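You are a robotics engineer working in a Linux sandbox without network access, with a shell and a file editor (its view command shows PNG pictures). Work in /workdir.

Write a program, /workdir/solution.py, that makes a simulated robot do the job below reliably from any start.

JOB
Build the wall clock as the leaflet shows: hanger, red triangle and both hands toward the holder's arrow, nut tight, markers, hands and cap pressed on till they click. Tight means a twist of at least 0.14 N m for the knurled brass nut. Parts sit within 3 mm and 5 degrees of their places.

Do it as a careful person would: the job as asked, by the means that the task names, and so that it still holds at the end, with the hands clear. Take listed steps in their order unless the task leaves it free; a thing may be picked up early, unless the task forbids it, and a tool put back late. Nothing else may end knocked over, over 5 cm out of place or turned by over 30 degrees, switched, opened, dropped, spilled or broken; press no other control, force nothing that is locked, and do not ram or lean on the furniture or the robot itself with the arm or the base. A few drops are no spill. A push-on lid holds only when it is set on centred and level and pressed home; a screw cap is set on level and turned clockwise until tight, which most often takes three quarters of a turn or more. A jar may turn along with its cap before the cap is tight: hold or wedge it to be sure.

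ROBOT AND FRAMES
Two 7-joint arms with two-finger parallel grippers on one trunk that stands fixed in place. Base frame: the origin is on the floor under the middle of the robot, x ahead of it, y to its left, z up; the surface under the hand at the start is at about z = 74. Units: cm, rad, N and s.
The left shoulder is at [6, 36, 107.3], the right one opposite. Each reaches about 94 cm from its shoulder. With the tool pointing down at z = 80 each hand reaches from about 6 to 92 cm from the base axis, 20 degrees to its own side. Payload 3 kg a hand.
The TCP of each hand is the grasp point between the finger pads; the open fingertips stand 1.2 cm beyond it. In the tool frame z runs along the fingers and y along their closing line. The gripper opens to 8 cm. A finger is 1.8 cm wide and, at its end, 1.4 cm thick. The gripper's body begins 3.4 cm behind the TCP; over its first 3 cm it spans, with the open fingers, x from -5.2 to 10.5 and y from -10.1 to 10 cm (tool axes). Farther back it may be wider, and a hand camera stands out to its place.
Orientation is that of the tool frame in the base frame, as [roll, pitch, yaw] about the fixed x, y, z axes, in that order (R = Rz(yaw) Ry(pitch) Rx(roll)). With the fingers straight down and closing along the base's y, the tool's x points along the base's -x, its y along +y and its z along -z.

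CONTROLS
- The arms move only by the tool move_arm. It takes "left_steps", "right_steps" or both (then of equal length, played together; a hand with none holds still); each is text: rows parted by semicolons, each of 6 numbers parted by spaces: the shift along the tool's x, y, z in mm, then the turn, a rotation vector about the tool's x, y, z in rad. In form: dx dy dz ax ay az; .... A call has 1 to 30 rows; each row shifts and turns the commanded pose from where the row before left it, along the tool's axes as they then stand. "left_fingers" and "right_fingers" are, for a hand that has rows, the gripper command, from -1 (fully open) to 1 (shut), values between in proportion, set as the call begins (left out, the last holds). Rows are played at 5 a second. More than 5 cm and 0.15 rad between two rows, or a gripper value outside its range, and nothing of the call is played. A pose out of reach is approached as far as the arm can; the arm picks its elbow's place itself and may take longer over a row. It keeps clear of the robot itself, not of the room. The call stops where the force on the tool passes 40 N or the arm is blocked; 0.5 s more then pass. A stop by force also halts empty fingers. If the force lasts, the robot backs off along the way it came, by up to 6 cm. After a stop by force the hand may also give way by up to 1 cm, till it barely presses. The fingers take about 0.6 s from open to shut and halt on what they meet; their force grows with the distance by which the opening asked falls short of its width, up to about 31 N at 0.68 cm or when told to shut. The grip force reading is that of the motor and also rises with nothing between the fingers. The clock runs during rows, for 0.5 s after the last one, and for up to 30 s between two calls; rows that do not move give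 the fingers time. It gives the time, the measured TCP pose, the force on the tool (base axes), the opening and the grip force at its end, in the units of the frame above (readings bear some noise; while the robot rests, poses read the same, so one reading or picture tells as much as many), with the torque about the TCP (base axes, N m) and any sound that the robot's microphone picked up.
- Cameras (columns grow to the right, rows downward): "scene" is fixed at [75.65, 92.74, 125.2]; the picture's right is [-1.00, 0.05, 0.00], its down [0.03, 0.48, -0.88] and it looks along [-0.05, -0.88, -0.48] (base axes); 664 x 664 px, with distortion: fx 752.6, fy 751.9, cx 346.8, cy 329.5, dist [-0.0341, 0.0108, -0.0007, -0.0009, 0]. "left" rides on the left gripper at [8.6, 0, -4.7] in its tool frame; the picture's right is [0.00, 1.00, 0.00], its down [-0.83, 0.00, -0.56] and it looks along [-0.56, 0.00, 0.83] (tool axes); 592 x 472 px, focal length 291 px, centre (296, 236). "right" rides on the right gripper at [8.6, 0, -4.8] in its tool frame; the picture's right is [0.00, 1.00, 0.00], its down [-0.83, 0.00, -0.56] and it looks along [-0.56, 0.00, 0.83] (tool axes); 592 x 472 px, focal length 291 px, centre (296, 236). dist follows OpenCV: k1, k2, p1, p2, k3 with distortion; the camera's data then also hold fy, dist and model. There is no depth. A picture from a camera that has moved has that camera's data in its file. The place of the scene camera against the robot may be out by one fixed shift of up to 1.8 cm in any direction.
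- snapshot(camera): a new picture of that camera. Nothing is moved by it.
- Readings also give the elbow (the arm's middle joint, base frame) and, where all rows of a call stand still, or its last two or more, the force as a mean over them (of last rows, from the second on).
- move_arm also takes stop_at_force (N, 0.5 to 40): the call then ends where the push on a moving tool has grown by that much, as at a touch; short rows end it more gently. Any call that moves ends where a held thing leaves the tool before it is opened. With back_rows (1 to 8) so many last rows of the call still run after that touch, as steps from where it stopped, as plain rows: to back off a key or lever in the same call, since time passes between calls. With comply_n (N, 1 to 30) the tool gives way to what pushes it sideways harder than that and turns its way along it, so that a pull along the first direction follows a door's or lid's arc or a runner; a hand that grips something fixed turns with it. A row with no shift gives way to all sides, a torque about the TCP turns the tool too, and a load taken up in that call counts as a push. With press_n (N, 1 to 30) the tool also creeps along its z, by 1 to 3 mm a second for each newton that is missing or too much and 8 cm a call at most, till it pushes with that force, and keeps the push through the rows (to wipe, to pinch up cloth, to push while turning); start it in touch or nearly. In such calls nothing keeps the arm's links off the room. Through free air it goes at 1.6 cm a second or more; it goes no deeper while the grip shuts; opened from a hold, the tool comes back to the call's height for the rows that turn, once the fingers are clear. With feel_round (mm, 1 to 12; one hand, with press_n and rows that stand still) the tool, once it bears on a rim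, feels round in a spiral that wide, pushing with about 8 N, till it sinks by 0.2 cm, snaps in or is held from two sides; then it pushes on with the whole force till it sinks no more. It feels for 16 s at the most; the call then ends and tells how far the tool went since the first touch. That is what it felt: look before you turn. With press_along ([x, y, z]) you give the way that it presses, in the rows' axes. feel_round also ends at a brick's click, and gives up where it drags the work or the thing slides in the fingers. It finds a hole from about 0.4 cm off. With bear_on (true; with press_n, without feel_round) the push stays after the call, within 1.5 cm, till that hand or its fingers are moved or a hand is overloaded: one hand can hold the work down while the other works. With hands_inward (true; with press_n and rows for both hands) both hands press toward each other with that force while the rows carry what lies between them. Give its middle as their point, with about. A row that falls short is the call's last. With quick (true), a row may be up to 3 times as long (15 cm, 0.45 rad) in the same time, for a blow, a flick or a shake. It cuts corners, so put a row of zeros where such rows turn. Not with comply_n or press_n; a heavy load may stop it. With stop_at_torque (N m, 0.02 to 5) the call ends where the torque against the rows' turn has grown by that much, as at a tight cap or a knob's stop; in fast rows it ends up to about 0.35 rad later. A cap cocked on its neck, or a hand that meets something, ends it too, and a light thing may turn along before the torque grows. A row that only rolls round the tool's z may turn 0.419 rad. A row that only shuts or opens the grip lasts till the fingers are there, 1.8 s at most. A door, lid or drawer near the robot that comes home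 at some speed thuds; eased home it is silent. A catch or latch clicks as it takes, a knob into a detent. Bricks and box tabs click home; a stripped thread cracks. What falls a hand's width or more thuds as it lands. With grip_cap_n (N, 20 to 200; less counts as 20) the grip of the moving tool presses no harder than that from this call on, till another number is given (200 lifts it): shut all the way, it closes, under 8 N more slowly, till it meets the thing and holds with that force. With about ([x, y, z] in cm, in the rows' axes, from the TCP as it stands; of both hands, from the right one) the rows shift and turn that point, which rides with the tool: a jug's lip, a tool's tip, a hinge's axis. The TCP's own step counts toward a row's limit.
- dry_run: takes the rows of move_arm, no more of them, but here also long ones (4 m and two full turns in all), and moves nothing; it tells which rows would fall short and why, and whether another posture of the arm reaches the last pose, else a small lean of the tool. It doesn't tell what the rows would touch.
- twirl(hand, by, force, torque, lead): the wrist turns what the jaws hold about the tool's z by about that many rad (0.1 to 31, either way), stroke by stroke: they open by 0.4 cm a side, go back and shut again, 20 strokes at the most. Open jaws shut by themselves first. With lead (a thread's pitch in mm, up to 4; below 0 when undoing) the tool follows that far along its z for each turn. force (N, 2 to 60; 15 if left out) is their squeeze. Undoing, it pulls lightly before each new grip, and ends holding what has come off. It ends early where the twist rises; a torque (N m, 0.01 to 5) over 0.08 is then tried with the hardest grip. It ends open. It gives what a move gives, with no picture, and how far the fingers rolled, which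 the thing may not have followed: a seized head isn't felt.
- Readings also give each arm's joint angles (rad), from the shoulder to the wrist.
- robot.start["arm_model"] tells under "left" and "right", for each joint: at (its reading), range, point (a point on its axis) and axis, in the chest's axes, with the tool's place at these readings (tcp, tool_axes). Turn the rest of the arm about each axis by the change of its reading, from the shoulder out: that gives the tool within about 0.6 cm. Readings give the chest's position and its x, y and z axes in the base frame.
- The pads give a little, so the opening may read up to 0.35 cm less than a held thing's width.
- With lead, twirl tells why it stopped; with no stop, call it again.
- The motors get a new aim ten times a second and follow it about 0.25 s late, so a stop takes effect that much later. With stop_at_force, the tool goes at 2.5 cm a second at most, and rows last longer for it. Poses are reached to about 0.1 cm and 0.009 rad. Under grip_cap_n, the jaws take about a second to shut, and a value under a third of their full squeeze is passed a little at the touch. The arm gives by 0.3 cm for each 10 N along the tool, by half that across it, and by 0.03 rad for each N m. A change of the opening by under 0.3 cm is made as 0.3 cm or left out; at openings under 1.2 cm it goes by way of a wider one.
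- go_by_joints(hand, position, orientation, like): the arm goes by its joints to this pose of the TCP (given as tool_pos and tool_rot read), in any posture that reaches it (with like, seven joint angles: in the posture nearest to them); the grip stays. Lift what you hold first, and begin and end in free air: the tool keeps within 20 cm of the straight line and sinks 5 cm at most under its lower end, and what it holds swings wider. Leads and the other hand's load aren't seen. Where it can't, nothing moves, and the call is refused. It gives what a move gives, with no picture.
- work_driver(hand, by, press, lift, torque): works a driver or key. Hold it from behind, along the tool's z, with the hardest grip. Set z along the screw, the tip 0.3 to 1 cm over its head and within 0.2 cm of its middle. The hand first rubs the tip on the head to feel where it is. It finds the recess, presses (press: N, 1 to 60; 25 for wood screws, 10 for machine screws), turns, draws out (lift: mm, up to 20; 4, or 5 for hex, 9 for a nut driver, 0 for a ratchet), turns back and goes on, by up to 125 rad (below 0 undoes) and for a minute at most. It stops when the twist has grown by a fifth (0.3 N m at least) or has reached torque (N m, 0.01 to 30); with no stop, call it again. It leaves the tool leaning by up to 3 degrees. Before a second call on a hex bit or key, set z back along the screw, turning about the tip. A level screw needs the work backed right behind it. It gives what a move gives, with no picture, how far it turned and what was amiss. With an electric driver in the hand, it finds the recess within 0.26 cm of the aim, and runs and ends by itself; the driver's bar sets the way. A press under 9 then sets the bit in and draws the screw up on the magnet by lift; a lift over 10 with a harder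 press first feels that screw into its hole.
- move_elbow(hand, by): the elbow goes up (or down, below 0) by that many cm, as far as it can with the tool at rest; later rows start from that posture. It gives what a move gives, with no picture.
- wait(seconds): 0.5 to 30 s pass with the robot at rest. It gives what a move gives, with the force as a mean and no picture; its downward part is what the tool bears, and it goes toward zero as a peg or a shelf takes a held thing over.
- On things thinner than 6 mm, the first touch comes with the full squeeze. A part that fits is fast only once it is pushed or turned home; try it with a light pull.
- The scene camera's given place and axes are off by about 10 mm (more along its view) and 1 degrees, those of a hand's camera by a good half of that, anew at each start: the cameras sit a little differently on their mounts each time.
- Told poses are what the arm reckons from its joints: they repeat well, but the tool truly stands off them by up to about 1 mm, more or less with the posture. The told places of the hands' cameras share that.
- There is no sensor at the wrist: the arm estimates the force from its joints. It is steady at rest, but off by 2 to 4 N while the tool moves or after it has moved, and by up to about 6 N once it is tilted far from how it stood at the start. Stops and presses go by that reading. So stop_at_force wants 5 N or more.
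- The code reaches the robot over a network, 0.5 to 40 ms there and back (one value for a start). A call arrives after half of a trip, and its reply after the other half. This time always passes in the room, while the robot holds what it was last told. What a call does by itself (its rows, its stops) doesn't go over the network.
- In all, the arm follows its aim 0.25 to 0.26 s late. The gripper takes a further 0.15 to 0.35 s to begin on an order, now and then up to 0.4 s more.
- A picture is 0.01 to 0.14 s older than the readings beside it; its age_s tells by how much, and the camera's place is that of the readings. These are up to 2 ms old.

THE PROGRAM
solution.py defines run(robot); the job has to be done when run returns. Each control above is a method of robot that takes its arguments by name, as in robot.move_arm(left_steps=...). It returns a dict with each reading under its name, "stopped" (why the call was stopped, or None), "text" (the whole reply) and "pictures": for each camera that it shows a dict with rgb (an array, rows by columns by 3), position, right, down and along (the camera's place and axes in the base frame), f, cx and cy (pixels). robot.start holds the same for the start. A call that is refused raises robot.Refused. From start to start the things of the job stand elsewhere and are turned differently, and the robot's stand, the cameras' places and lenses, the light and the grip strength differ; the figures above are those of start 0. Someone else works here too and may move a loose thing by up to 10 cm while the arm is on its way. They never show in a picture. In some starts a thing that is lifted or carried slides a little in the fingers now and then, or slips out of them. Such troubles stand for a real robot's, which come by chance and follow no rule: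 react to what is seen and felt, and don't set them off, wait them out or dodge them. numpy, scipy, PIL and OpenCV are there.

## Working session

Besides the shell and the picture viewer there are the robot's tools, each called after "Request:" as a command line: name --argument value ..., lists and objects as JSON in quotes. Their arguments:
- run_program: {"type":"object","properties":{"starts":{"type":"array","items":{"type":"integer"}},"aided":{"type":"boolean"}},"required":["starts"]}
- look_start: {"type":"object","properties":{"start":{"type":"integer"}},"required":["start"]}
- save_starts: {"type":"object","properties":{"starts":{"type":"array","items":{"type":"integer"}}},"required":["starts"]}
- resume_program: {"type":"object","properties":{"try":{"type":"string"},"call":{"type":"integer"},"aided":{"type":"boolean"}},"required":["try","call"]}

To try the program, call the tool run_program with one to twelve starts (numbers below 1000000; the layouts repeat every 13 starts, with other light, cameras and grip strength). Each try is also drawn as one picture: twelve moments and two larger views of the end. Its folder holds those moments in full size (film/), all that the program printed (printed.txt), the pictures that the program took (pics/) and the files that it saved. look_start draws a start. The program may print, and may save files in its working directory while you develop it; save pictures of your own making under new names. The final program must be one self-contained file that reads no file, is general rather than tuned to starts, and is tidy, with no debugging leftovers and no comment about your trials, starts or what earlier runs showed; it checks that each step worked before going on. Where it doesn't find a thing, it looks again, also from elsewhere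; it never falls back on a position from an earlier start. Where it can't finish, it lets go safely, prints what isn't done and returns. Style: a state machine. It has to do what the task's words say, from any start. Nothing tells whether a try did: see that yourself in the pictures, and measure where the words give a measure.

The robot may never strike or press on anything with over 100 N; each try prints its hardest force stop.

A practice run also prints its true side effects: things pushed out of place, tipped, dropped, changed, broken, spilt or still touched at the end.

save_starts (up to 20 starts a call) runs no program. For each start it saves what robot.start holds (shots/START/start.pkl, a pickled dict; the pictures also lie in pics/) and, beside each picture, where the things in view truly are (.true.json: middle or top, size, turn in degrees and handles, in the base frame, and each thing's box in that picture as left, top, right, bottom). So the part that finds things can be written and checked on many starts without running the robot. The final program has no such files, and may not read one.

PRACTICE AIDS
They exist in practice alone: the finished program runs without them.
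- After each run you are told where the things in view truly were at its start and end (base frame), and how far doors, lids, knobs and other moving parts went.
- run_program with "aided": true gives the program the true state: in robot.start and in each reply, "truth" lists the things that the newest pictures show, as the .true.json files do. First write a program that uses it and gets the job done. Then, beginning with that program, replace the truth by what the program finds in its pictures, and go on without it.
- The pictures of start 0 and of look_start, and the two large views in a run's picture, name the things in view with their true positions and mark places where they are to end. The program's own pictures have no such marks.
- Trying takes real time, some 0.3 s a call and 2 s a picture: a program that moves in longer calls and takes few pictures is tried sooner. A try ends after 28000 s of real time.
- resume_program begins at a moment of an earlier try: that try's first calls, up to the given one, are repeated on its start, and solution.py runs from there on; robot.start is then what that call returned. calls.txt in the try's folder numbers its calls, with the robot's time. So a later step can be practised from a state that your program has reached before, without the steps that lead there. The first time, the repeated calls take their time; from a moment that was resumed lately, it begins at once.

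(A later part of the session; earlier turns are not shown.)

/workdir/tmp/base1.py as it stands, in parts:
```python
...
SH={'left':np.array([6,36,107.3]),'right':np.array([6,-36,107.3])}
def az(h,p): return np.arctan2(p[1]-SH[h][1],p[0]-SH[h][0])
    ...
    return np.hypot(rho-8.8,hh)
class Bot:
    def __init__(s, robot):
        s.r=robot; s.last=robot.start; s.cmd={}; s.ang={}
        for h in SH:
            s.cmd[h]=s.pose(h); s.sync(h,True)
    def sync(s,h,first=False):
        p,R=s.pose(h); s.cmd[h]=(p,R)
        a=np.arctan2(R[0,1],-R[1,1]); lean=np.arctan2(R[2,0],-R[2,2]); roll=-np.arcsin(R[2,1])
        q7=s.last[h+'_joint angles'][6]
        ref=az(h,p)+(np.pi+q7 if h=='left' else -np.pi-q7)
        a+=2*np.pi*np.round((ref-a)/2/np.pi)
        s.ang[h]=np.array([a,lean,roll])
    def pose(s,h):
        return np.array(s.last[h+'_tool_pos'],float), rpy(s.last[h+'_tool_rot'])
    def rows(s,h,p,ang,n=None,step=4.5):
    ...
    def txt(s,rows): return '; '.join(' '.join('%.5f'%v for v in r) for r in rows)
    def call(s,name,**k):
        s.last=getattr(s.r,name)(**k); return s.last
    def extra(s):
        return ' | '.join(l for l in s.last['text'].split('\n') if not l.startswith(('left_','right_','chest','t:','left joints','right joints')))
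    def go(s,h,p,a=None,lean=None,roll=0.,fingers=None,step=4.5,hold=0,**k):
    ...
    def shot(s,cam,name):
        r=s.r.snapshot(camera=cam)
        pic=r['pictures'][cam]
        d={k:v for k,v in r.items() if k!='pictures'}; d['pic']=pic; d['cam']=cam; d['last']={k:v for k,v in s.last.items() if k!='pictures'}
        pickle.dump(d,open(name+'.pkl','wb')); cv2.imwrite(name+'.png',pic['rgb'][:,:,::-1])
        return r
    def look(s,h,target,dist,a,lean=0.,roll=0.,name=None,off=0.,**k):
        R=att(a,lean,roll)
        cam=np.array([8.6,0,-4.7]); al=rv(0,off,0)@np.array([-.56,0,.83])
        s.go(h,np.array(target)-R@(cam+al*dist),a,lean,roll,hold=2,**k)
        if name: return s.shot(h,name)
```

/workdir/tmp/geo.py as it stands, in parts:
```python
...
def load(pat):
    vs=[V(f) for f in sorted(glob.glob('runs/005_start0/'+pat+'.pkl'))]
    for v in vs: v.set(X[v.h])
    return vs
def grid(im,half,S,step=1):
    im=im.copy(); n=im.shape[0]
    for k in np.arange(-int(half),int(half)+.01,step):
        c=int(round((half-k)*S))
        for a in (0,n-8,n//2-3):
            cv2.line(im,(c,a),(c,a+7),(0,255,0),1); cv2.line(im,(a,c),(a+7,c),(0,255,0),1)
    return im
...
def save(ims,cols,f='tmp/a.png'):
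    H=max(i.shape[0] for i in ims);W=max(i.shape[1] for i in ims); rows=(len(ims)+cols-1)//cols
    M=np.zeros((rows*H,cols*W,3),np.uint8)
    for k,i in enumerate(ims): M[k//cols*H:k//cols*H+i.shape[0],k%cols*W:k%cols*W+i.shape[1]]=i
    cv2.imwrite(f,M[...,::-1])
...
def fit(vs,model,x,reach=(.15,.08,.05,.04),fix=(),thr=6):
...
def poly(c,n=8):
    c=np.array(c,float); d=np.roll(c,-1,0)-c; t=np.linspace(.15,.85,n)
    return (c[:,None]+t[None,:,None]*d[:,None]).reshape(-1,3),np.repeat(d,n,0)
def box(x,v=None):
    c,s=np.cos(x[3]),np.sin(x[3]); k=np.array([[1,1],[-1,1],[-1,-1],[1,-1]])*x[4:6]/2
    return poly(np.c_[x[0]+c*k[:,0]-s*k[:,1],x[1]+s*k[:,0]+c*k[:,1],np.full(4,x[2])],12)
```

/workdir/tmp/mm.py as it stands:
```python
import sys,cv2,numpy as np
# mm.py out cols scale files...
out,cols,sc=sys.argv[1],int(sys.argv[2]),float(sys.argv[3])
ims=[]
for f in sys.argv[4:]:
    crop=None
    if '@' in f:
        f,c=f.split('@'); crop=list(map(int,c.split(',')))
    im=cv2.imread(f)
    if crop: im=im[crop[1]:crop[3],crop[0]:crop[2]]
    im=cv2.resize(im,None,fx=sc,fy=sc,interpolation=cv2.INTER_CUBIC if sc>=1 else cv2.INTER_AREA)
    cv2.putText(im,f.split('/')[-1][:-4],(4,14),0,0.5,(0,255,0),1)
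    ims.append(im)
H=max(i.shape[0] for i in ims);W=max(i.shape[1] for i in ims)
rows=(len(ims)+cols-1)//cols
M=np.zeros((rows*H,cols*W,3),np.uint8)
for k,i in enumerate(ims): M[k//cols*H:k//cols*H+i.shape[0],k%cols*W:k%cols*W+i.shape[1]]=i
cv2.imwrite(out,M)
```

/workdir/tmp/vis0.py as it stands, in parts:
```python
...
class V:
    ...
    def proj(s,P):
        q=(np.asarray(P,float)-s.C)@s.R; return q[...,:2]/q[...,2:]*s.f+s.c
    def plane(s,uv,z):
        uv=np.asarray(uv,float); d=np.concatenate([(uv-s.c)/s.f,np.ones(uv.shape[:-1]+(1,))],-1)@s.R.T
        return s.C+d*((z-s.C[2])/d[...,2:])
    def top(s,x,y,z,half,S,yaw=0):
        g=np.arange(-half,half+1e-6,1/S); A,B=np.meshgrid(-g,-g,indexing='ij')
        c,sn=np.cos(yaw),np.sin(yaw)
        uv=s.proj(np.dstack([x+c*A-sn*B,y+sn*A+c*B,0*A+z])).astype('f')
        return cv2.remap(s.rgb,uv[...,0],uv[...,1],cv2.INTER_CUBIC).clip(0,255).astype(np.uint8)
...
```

View /workdir/tmp/a.png

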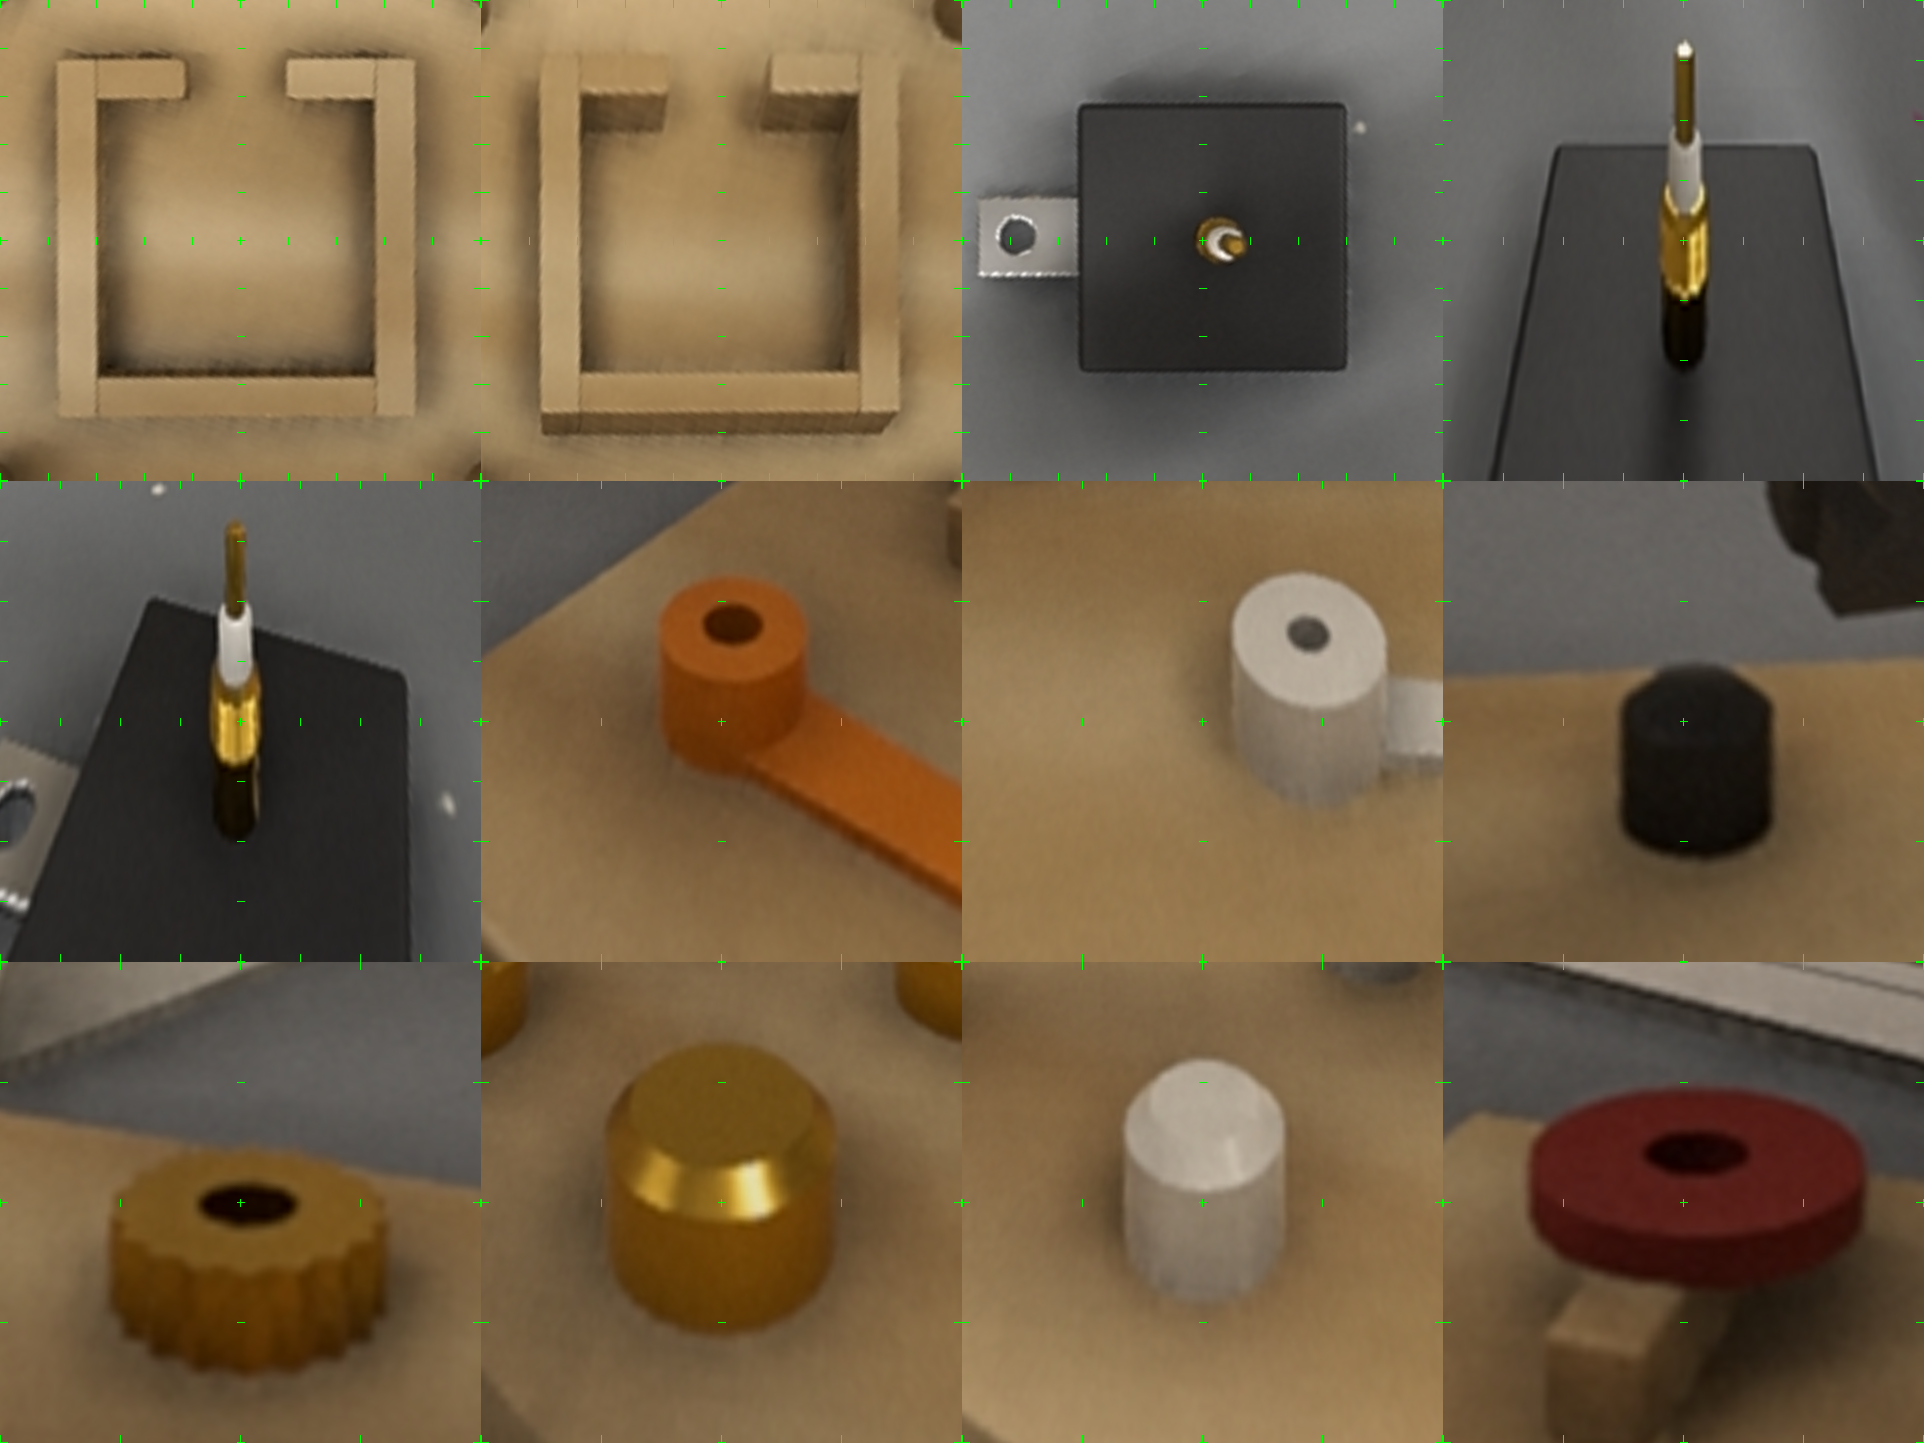

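```bash
cd /workdir; cat > tmp/g2.py <<'E'
from geo import *
h=load('left_h*'); m=load('left_m*'); t=load('right_t*'); d=load('left_d*')
print('pocket inner',fit(h[1:],box,[73,15.05,75.7,0,5.8,5.8]))
print('pocket outer',fit(h[1:],box,[73,15.05,75.7,0,7.4,7.4]))
for sx in (1,-1):
  for sy in (1,-1): print('post',fit(h[1:],circ,[73+5.3*sx,15.05+5.3*sy,77,.7],reach=(.4,.2,.1,.08)))
def tri(x,v=None):
    c,s=np.cos(x[3]),np.sin(x[3]); k=np.array([[x[4],0],[0,x[5]],[0,-x[5]]])
    return poly(np.c_[x[0]+c*k[:,0]-s*k[:,1],x[1]+s*k[:,0]+c*k[:,1],np.full(3,x[2])],8)
print('arrow',fit(h[3:],tri,[83.3,15.05,74.9,0,1.6,.9],reach=(.5,.3,.1,.08)))
print('mov',fit(m,box,[79.95,39.2,75.7,np.radians(-22),5.6,5.6],reach=(.2,.1,.06)))
print('mov4',fit(m[4:5],box,[79.95,39.2,75.7,np.radians(-22),5.6,5.6],reach=(.2,.1,.06),fix=(4,5)))
# dial
def rings(x,v=None):
    P=[];T=[]
    for k in range(12):
        a=x[3]+k*np.pi/6; c=x[:3]+x[4]*np.array([np.cos(a),np.sin(a),0])
        for r in ((x[5],x[7]) if k%3==0 else (x[6],x[7])): P.append(c+r*CS[::3]);T.append(CT[::3])
    P.append(x[:3]+x[8]*CS[::2]);T.append(CT[::2]);P.append(x[:3]+x[9]*CS);T.append(CT)
    return np.vstack(P),np.vstack(T)
x,n,e=fit(d,rings,[63.3,42.1,81,np.radians(6),7.9,1.2,.65,.3,.45,9.5],reach=(.2,.15,.1,.06)); print('dial',x,np.degrees(x[3]),n,e)
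for k in range(12):
    a=x[3]+k*np.pi/6; c=x[:3]+x[4]*np.array([np.cos(a),np.sin(a),0]); y=fit(d,circ,[*c,x[5] if k%3==0 else x[6]],fix=(2,),reach=(.15,.1))[0]; print(np.round(y[:2]-c[:2],2),end='')
print()
y=fit(d,tri,[63.3+4.3*np.cos(x[3]),42.1+4.3*np.sin(x[3]),81,x[3],2,1.1],reach=(.4,.2,.1,.06))[0]; print('tri',y,np.hypot(*(y[:2]-x[:2])))
print('spacer',fit(t[:3]+t[6:9],circ,[83.4,-7.6,76,1.4]),fit(t[:3]+t[6:9],circ,[83.4,-7.6,76,.44]))
print('washer',fit(t[:3]+t[5:9],circ,[83.3,-13.6,75.8,1.05]),fit(t[:3]+t[5:9],circ,[83.3,-13.6,75.8,.44]))
print('nut hole',fit([t[k] for k in (0,4,5,6,7,8,9,10,11)],circ,[83.1,-19.6,75.6,.42]))
o=[t[k] for k in (0,1,2,3,6,7)]
print('orange',t[3].plane(t[3].proj([77,-7.1,76.3]),75.7)); 
p=t[0].plane([261,260],75.7); print(p); print(fit(o,circ,[*p,.6],reach=(.3,.2,.1,.05)),fit(o,circ,[*p,.25],reach=(.2,.15,.1,.05)))
o=[t[k] for k in (0,4,5,7,8,9)]
p=t[8].plane([211,263],75.7); print(p); print(fit(o,circ,[*p,.6],reach=(.3,.2,.1,.05)),fit(o,circ,[*p,.17],reach=(.15,.1,.1,.05)))
print('gold top',fit(t[12:17],circ,[63.9,-9,76.45,.75]),fit(t[12:17],circ,[63.9,-9,76.25,.95],reach=(.06,.04)))
print('white top',fit(t[15:20],circ,[61.6,-21.4,76.45,.45]),fit(t[15:20],circ,[61.6,-21.4,76.25,.65],reach=(.06,.04)))
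def hid(x,v):
    P,T=box(x); N=np.cross(T,[0,0,1]); 
    return P,T
print('tray',fit([t[k] for k in (0,7,8)],box,[80.3,-16.5,74.8,np.radians(-92),25,11.5],reach=(.8,.5,.2,.1,.06),thr=10))
print('mtray',fit([t[k] for k in (15,16,17)],box,[64.95,-15.55,75.5,np.radians(-100),25.5,8.5],reach=(.5,.3,.2,.1,.06),thr=10))
save([grid(t[7].top(80.3,-16.5,74.8,14,25,np.radians(-2)),14,25),grid(t[8].top(80.3,-16.5,74.8,14,25,np.radians(-2)),14,25),grid(t[16].top(64.95,-15.55,75.5,14,25,np.radians(-10)),14,25)],3)
E
python3 tmp/g2.py
```

```text
pocket inner (array([73.062, 15.058, 75.703,  0.002,  5.783,  5.785]), 431, 0.13)
pocket outer (array([73.061, 15.056, 75.692,  0.002,  7.39 ,  7.405]), 404, 0.2)
post (array([78.548, 20.591, 77.28 ,  0.654]), 360, 0.24)
post (array([78.579,  9.544, 77.283,  0.658]), 299, 0.18)
post (array([67.499, 20.578, 77.315,  0.673]), 286, 0.35)
post (array([67.524,  9.517, 77.279,  0.663]), 314, 0.18)
arrow (array([83.498, 15.071, 74.965,  0.002,  1.769,  1.177]), 192, 0.15)
mov (array([79.972, 39.277, 75.9  , -0.381,  5.588,  5.589]), 263, 0.21)
mov4 (array([79.982, 39.284, 75.857, -0.379,  5.6  ,  5.6  ]), 48, 0.06)
dial [63.381 42.14  81.048  0.111  7.825  1.17   0.619  0.285  0.431  9.516] 6.3612893037323115 2653 0.2
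[-0.   -0.02][0.   0.01][ 0. -0.][-0.01 -0.01][-0.01  0.  ][-0.01  0.  ][-0. -0.][-0.  0.][ 0.01 -0.  ][-0.01 -0.01][-0.    0.01][ 0.01 -0.01]
tri [67.631 42.609 81.065  0.111  2.092  1.22 ] 4.275999453414408
spacer (array([83.394, -7.73 , 75.947,  1.393]), 226, 0.21) (array([83.394, -7.728, 75.942,  0.447]), 233, 0.16)
washer (array([ 83.219, -13.733,  75.704,   1.056]), 266, 0.23) (array([ 83.223, -13.734,  75.702,   0.441]), 233, 0.2)
nut hole (array([ 83.051, -19.739,  75.536,   0.418]), 289, 0.25)
orange [77.683 -6.586 75.7  ]
[77.966 -6.638 75.7  ]
(array([77.905, -6.556, 75.566,  0.704]), 154, 0.15) (array([77.904, -6.555, 75.576,  0.273]), 149, 0.17)
[ 77.572 -17.618  75.7  ]
(array([ 77.596, -17.578,  75.592,   0.711]), 170, 0.22) (array([ 77.597, -17.573,  75.594,   0.171]), 177, 0.19)
gold top (array([63.839, -9.036, 76.402,  0.751]), 101, 0.13) (array([63.858, -9.039, 76.211,  0.944]), 106, 0.19)
white top (array([ 61.572, -21.427,  76.396,   0.451]), 53, 0.16) (array([ 61.567, -21.43 ,  76.196,   0.66 ]), 91, 0.11)
tray (array([ 80.416, -16.65 ,  74.67 ,  -1.599,  25.021,  10.992]), 92, 0.11)
mtray (array([ 64.88 , -15.626,  75.311,  -1.752,  25.08 ,   8.464]), 83, 0.12)
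```

View /workdir/tmp/a.png

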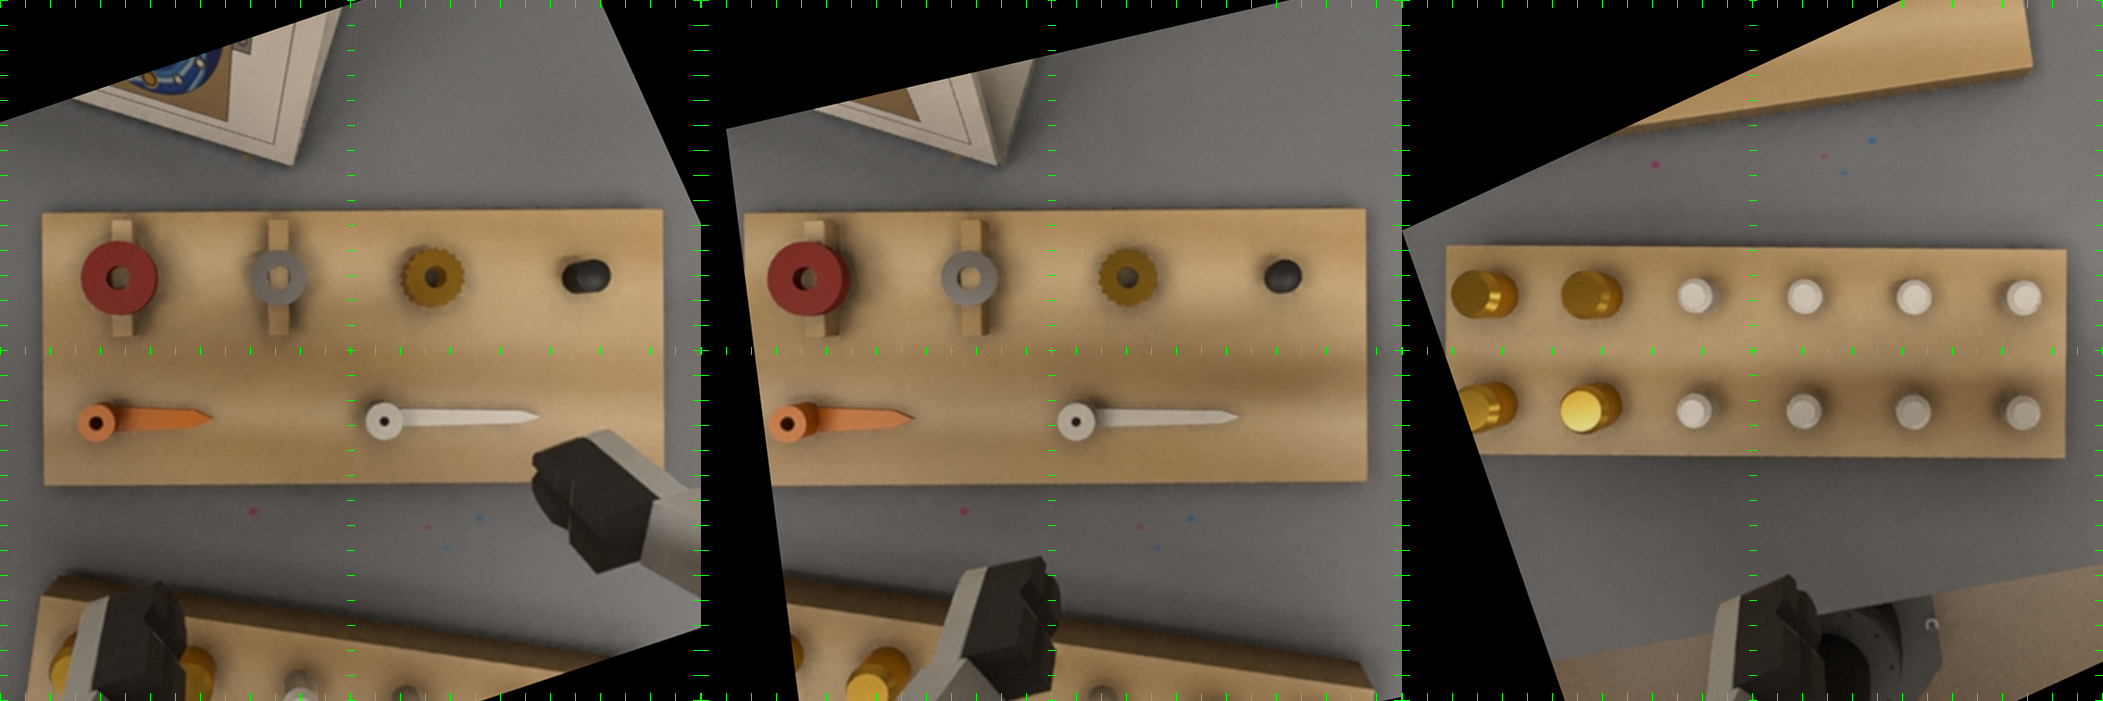

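```bash
cd /workdir; python3 - <<'E'
s=open('tmp/base1.py').read()
s=s.replace("class Bot:","LOG=open('log.txt','w')\ndef print(*a):\n    LOG.write(' '.join(str(x) for x in a)+'\\n'); LOG.flush()\nclass Bot:")
s+='''
    def both(s,dl,dr,n=None,step=1.5,hold=0,**k):
        n=n or int(np.ceil(max(np.linalg.norm(dl),np.linalg.norm(dr),.01)/step))
        A={h+'_steps':s.txt(s.rows(h,s.cmd[h][0]+d,s.ang[h],n=n)+[[0]*6]*hold) for h,d in (('left',dl),('right',dr))}
        s.call('move_arm',**A,**k); L=s.last
        print('both',L['stopped'],*[(h[0],s.pose(h)[0]-s.cmd[h][0],L[h+'_wrist_force']) for h in SH],'t',L['t'],s.extra())
        if L['stopped'] or 'press_n' in k:
            for h in SH: s.sync(h)
    def truth(s,name,what):
        r=s.shot('scene',name); T=[t for t in r['truth'] if what in t['name']]
        print('   truth',[(t['centre'],t['yaw'],t['tilt'],t['foot_top_z']) for t in T]); return T
'''
open('tmp/base1.py','w').write(s)
E
cat tmp/base1.py > solution.py; cat >> solution.py <<'E'
def run(robot):
    b=Bot(robot); Z=np.array([0,0,1.])
    D=np.array(b.truth('s0','dial')[0]['centre'])
    a=az('right',D); u=np.array([np.cos(a),np.sin(a),0]); dist=np.hypot(*(D-SH['right'])[:2])
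    pl=D+u*10.8+Z*.5
    b.go('left',pl+Z*10,a,0,fingers=0)
    b.go('left',pl,a,0,hold=2)
    r=min(dist-11.1,88.5); pr=SH['right']+u*r; pr[2]=80.6
    b.go('right',pr-u*14+Z*14,a,0.3,fingers=0)
    b.go('right',pr-u*4+Z*3,a,0.9)
    b.go('right',pr,a,0.9,hold=3); print(b.last['text'])
    b.shot('right','r0'); b.truth('s1','dial')
    gap=(pl-pr)@u-(10.6+10.17); print('gap',gap)
    b.go('left',pl-u*(gap-.1),a,0,step=.4,hold=3)
    b.truth('s2','dial'); b.shot('right','r1')
    b.both(0*u,0*u,n=8,press_n=10,hands_inward=True)
    b.truth('s3','dial')
    b.both(Z*3-u*2,Z*3-u*2,step=.5,press_n=10,hands_inward=True)
    b.truth('s4','dial');b.shot('right','r2');b.shot('left','l2')
    b.call('wait',seconds=5);print(b.last['left_wrist_force'],b.last['right_wrist_force']); b.truth('s5','dial')
    d=np.array([73,15,0])-(b.pose('left')[0]-u*10.17); d[2]=0
    b.both(d,d,step=1.5,press_n=10,hands_inward=True)
    b.truth('s6','dial');b.shot('right','r3')
    d=Z*(77.75-(b.pose('left')[0][2]-.5))
    b.both(d,d,step=.5,press_n=10,hands_inward=True)
    b.truth('s7','dial');b.shot('right','r4'); print(b.last['text'])
    b.both(u*1.5,-u*1.5,step=.5)
    b.both(Z*10,Z*10,step=3)
    b.truth('s8','dial')
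    b.go('right',[55,-20,100],a,0.2)
    b.look('left',[D[0],D[1],78],20,1.,0.,name='c0')
    b.go('left',[D[0]+5,D[1]+5,88],.78,0,fingers=1); b.go('left',[D[0]+5,D[1]+5,77],.78,0)
    b.go('left',[D[0]+2.5,D[1]+2.5,77],.78,0,stop_at_force=10,step=.3)
    b.go('left',[D[0]+5,D[1]+5,77],.78,0); b.go('left',[D[0]+5,D[1]+5,88],.78,0,fingers=-1)
    b.look('left',[D[0],D[1],78],20,1.,0.,name='c1')
E
cat > tmp/last.sh <<'E'
ls -dt /workdir/runs/* | head -1
E
chmod +x tmp/last.sh
```

```text
(no output)
```

Request:
run_program --starts '[10]' --aided true

```text
start 10: the program ran to its end; ended at 54 s after 39 calls; force stops 0; side effects: none; picture: runs/007_start10/film.png
truly, at the start (base frame, cm): clock movement middle [85.4, 35.6, 77.4], turned -4.0 degrees; red rubber spacer middle [74.9, -11.1, 75.8], turned -91.0 degrees; blue resin dial middle [66.5, 47.3, 80.5], turned -125.0 degrees; steel washer middle [74.8, -17.1, 75.7], turned -91.0 degrees; knurled brass nut middle [74.7, -23.1, 75.2], turned -91.0 degrees; large gold marker middle [58.0, -2.8, 75.6], turned -89.0 degrees; large gold marker middle [58.1, -7.0, 75.6], turned -89.0 degrees; large gold marker middle [62.4, -2.7, 75.6], turned -89.0 degrees; large gold marker middle [62.5, -6.9, 75.6], turned -89.0 degrees; small white marker middle [58.1, -11.2, 75.6], turned -89.0 degrees; small white marker middle [58.1, -15.4, 75.6], turned -89.0 degrees; small white marker middle [58.2, -19.6, 75.6], turned -89.0 degrees; small white marker middle [58.2, -23.8, 75.6], turned -89.0 degrees; small white marker middle [62.5, -11.1, 75.6], turned -89.0 degrees; small white marker middle [62.5, -15.3, 75.6], turned -89.0 degrees; small white marker middle [62.6, -19.5, 75.6],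 turned -89.0 degrees
truly, at the end (base frame, cm): clock movement middle [85.4, 35.6, 77.4], turned -4.0 degrees; red rubber spacer middle [74.9, -11.1, 75.8], turned -91.0 degrees; blue resin dial middle [59.5, 37.5, 77.7], turned -125.0 degrees; steel washer middle [74.8, -17.1, 75.7], turned -91.0 degrees; knurled brass nut middle [74.7, -23.1, 75.2], turned -91.0 degrees; large gold marker middle [58.0, -2.8, 75.6], turned -89.0 degrees; large gold marker middle [58.1, -7.0, 75.6], turned -89.0 degrees; large gold marker middle [62.4, -2.7, 75.6], turned -89.0 degrees; large gold marker middle [62.5, -6.9, 75.6], turned -89.0 degrees; small white marker middle [58.1, -11.2, 75.6], turned -89.0 degrees; small white marker middle [58.1, -15.4, 75.6], turned -89.0 degrees; small white marker middle [58.2, -19.6, 75.6], turned -89.0 degrees; small white marker middle [58.2, -23.8, 75.6], turned -89.0 degrees; small white marker middle [62.5, -11.1, 75.6], turned -89.0 degrees; small white marker middle [62.5, -15.3, 75.6], turned -89.0 degrees; small white marker middle [62.6, -19.5, 75.6], turned -89.0 degrees
```

```bash
cd /workdir; R=$(tmp/last.sh); grep -vE '^(chest|left_(el|wrist_t|op|gr|tool)|right_(el|wrist_t|op|gr|tool))' $R/log.txt | cut -c1-330; python3 tmp/mm.py tmp/a.png 4 0.8 $R/{r0,r1,r2,r4,l2,c0,c1}.png $R/s{2,4,6,7,8}.png@0,100,592,572
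```

```text
   truth [([66.5, 47.3, 80.5], -125.0, 0, [80.0, 81.0])]
l go [72.85 56.04 91.  ] [0.94 0.   0.  ] err [-0.077 -0.028  0.09 ] 0.0030 str 61.1 None F [0.5, -1.2, 1.2] op 3.99 0.1 t 4.0 
l go [72.85 56.04 81.  ] [0.94 0.   0.  ] err [ 0.033 -0.018  0.09 ] 0.0025 str 61.2 None F [0.3, 0.3, -0.3] op 3.99 0.0 t 5.6 
r go [49.78 24.28 94.6 ] [0.94 0.3  0.  ] err [-0.01  -0.009 -0.07 ] 0.0066 str 60.1 None F [0.6, 0.5, -1.2] op 3.99 0.0 t 13.2 
r go [55.66 32.37 83.6 ] [0.94 0.9  0.  ] err [ 0.013 -0.06  -0.11 ] 0.0058 str 65.3 None F [0.2, -1.6, 0.4] op 3.99 0.1 t 14.9 
r go [58.01 35.61 80.6 ] [0.94 0.9  0.  ] err [-0.017 -0.017 -0.01 ] 0.0041 str 70.0 None F [1.6, 0.1, -1.1] op 3.99 0.0 t 16.4 
t: 16.4
left_wrist_force: [0.5, -0.7, 0.1]
left_mean force: [0.45, -0.81, 0.32]
left_joint angles: [-0.426, 0.803, 0.161, 1.576, -0.166, 0.777, -2.393]
right_wrist_force: [1.6, 0.1, -1.1]
right_mean force: [2.22, 0.38, -0.96]
right_joint angles: [0.754, 1.414, 0.244, 0.819, -0.944, 0.042, -2.48]
right joints allow a turn about the tool's z of: [5.934, -1.222]
   truth [([66.5, 47.3, 80.5], -125.0, 0, [80.0, 81.0])]
gap 4.482124795945797
l go [70.27 52.49 81.  ] [0.94 0.   0.  ] err [ 0.009 -0.003  0.08 ] 0.0025 str 57.8 None F [0.6, 3.3, 1.2] op 3.99 0.0 t 19.9 
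   truth [([64.3, 44.3, 80.5], -125.0, 1, [79.9, 81.1])]
both None ('l', array([-0.031,  0.097,  0.18 ]), [6.9, 7.1, 0.7]) ('r', array([-0.007,  0.073, -0.13 ]), [-5.2, -9.1, -0.5]) t 22.2 
   truth [([64.3, 44.4, 80.5], -125.0, 1, [79.8, 81.2])]
both None ('l', array([-1.205, -1.802, -0.11 ]), [-1.6, -1.2, 0.7]) ('r', array([1.245, 1.608, 0.16 ]), [2.7, 0.6, -1.5]) t 24.4 
   truth [([60.1, 38.2, 77.7], -126.0, 20, [73.9, 81.5])]
[-2.4, -2.0, 0.6] [2.8, 0.7, -1.5]
   truth [([60.1, 38.2, 77.7], -126.0, 20, [73.9, 81.5])]
both None ('l', array([-3.286, -4.399, -0.06 ]), [7.0, 5.3, -0.2]) ('r', array([3.344, 4.511, 0.25 ]), [-6.5, -6.3, -1.0]) t 34.5 
   truth [([60.1, 38.2, 77.7], -126.0, 20, [73.9, 81.5])]
both None ('l', array([0.09, 0.01, 0.42]), [9.3, 7.1, 6.5]) ('r', array([0.05, 0.08, 0.54]), [-6.7, -7.9, 10.1]) t 37.6 
   truth [([60.1, 38.2, 77.7], -126.0, 20, [73.9, 81.5])]
t: 37.6
left_wrist_force: [9.3, 7.1, 6.5]
left_joint angles: [0.035, 0.932, 0.255, 1.421, -0.223, 0.838, -1.847]
right_wrist_force: [-6.7, -7.9, 10.1]
right_joint angles: [0.169, 1.386, 0.579, 1.154, -1.052, -0.089, -2.927]
left joints allow a turn about the tool's z of: [2.094, -4.363]
right joints allow a turn about the tool's z of: [3.142, -0.873]
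both None ('l', array([-0.301, -0.414, -0.43 ]), [1.0, -2.2, 2.1]) ('r', array([ 0.091,  0.214, -0.52 ]), [1.7, 0.4, -1.1]) t 39.1 
both None ('l', array([-0.591, -0.604, -0.46 ]), [1.2, -0.6, 1.1]) ('r', array([ 0.131,  0.204, -0.51 ]), [1.6, -1.4, 0.3]) t 40.4 
   truth [([60.1, 38.2, 77.7], -126.0, 20, [73.9, 81.5])]
r go [ 55 -20 100] [0.94 0.2  0.  ] err [ 0.01  0.46 -0.16] 0.0116 str 41.3 None F [0.1, 1.2, -1.2] op 3.99 0.1 t 42.9 
l go [67.9  49.49 89.9 ] [1. 0. 0.] err [-0.435 -0.628  0.31 ] 0.0407 str 54.7 None F [0.3, -1.2, 0.6] op 3.99 0.0 t 45.2 
l go [71.5 52.3 88. ] [0.78 0.   0.  ] err [ 0.08 -0.04 -0.01] 0.0057 str 58.7 None F [1.8, -1.0, -0.1] op 0.0 33.6 t 46.3 
l go [71.5 52.3 77. ] [0.78 0.   0.  ] err [ 0.04 -0.04  0.07] 0.0012 str 59.5 None F [-0.2, -1.1, 2.0] op 0.0 33.5 t 47.4 
l go [69.  49.8 77. ] [0.78 0.   0.  ] err [0.07 0.08 0.  ] 0.0012 str 56.5 None F [0.2, -1.1, 1.3] op 0.0 33.2 t 50.4 
l go [71.5 52.3 77. ] [0.78 0.   0.  ] err [0.03 0.04 0.08] 0.0050 str 59.5 None F [-0.6, -1.9, 0.3] op 0.0 33.3 t 51.1 
l go [71.5 52.3 88. ] [0.78 0.   0.  ] err [ 0.06  0.01 -0.06] 0.0059 str 58.7 None F [-0.1, -1.1, 1.0] op 8.01 0.0 t 52.3 
l go [67.9  49.49 89.9 ] [1. 0. 0.] err [ 0.065  0.012 -0.02 ] 0.0056 str 54.7 None F [0.1, -0.6, 0.9] op 8.01 0.0 t 53.6 
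```

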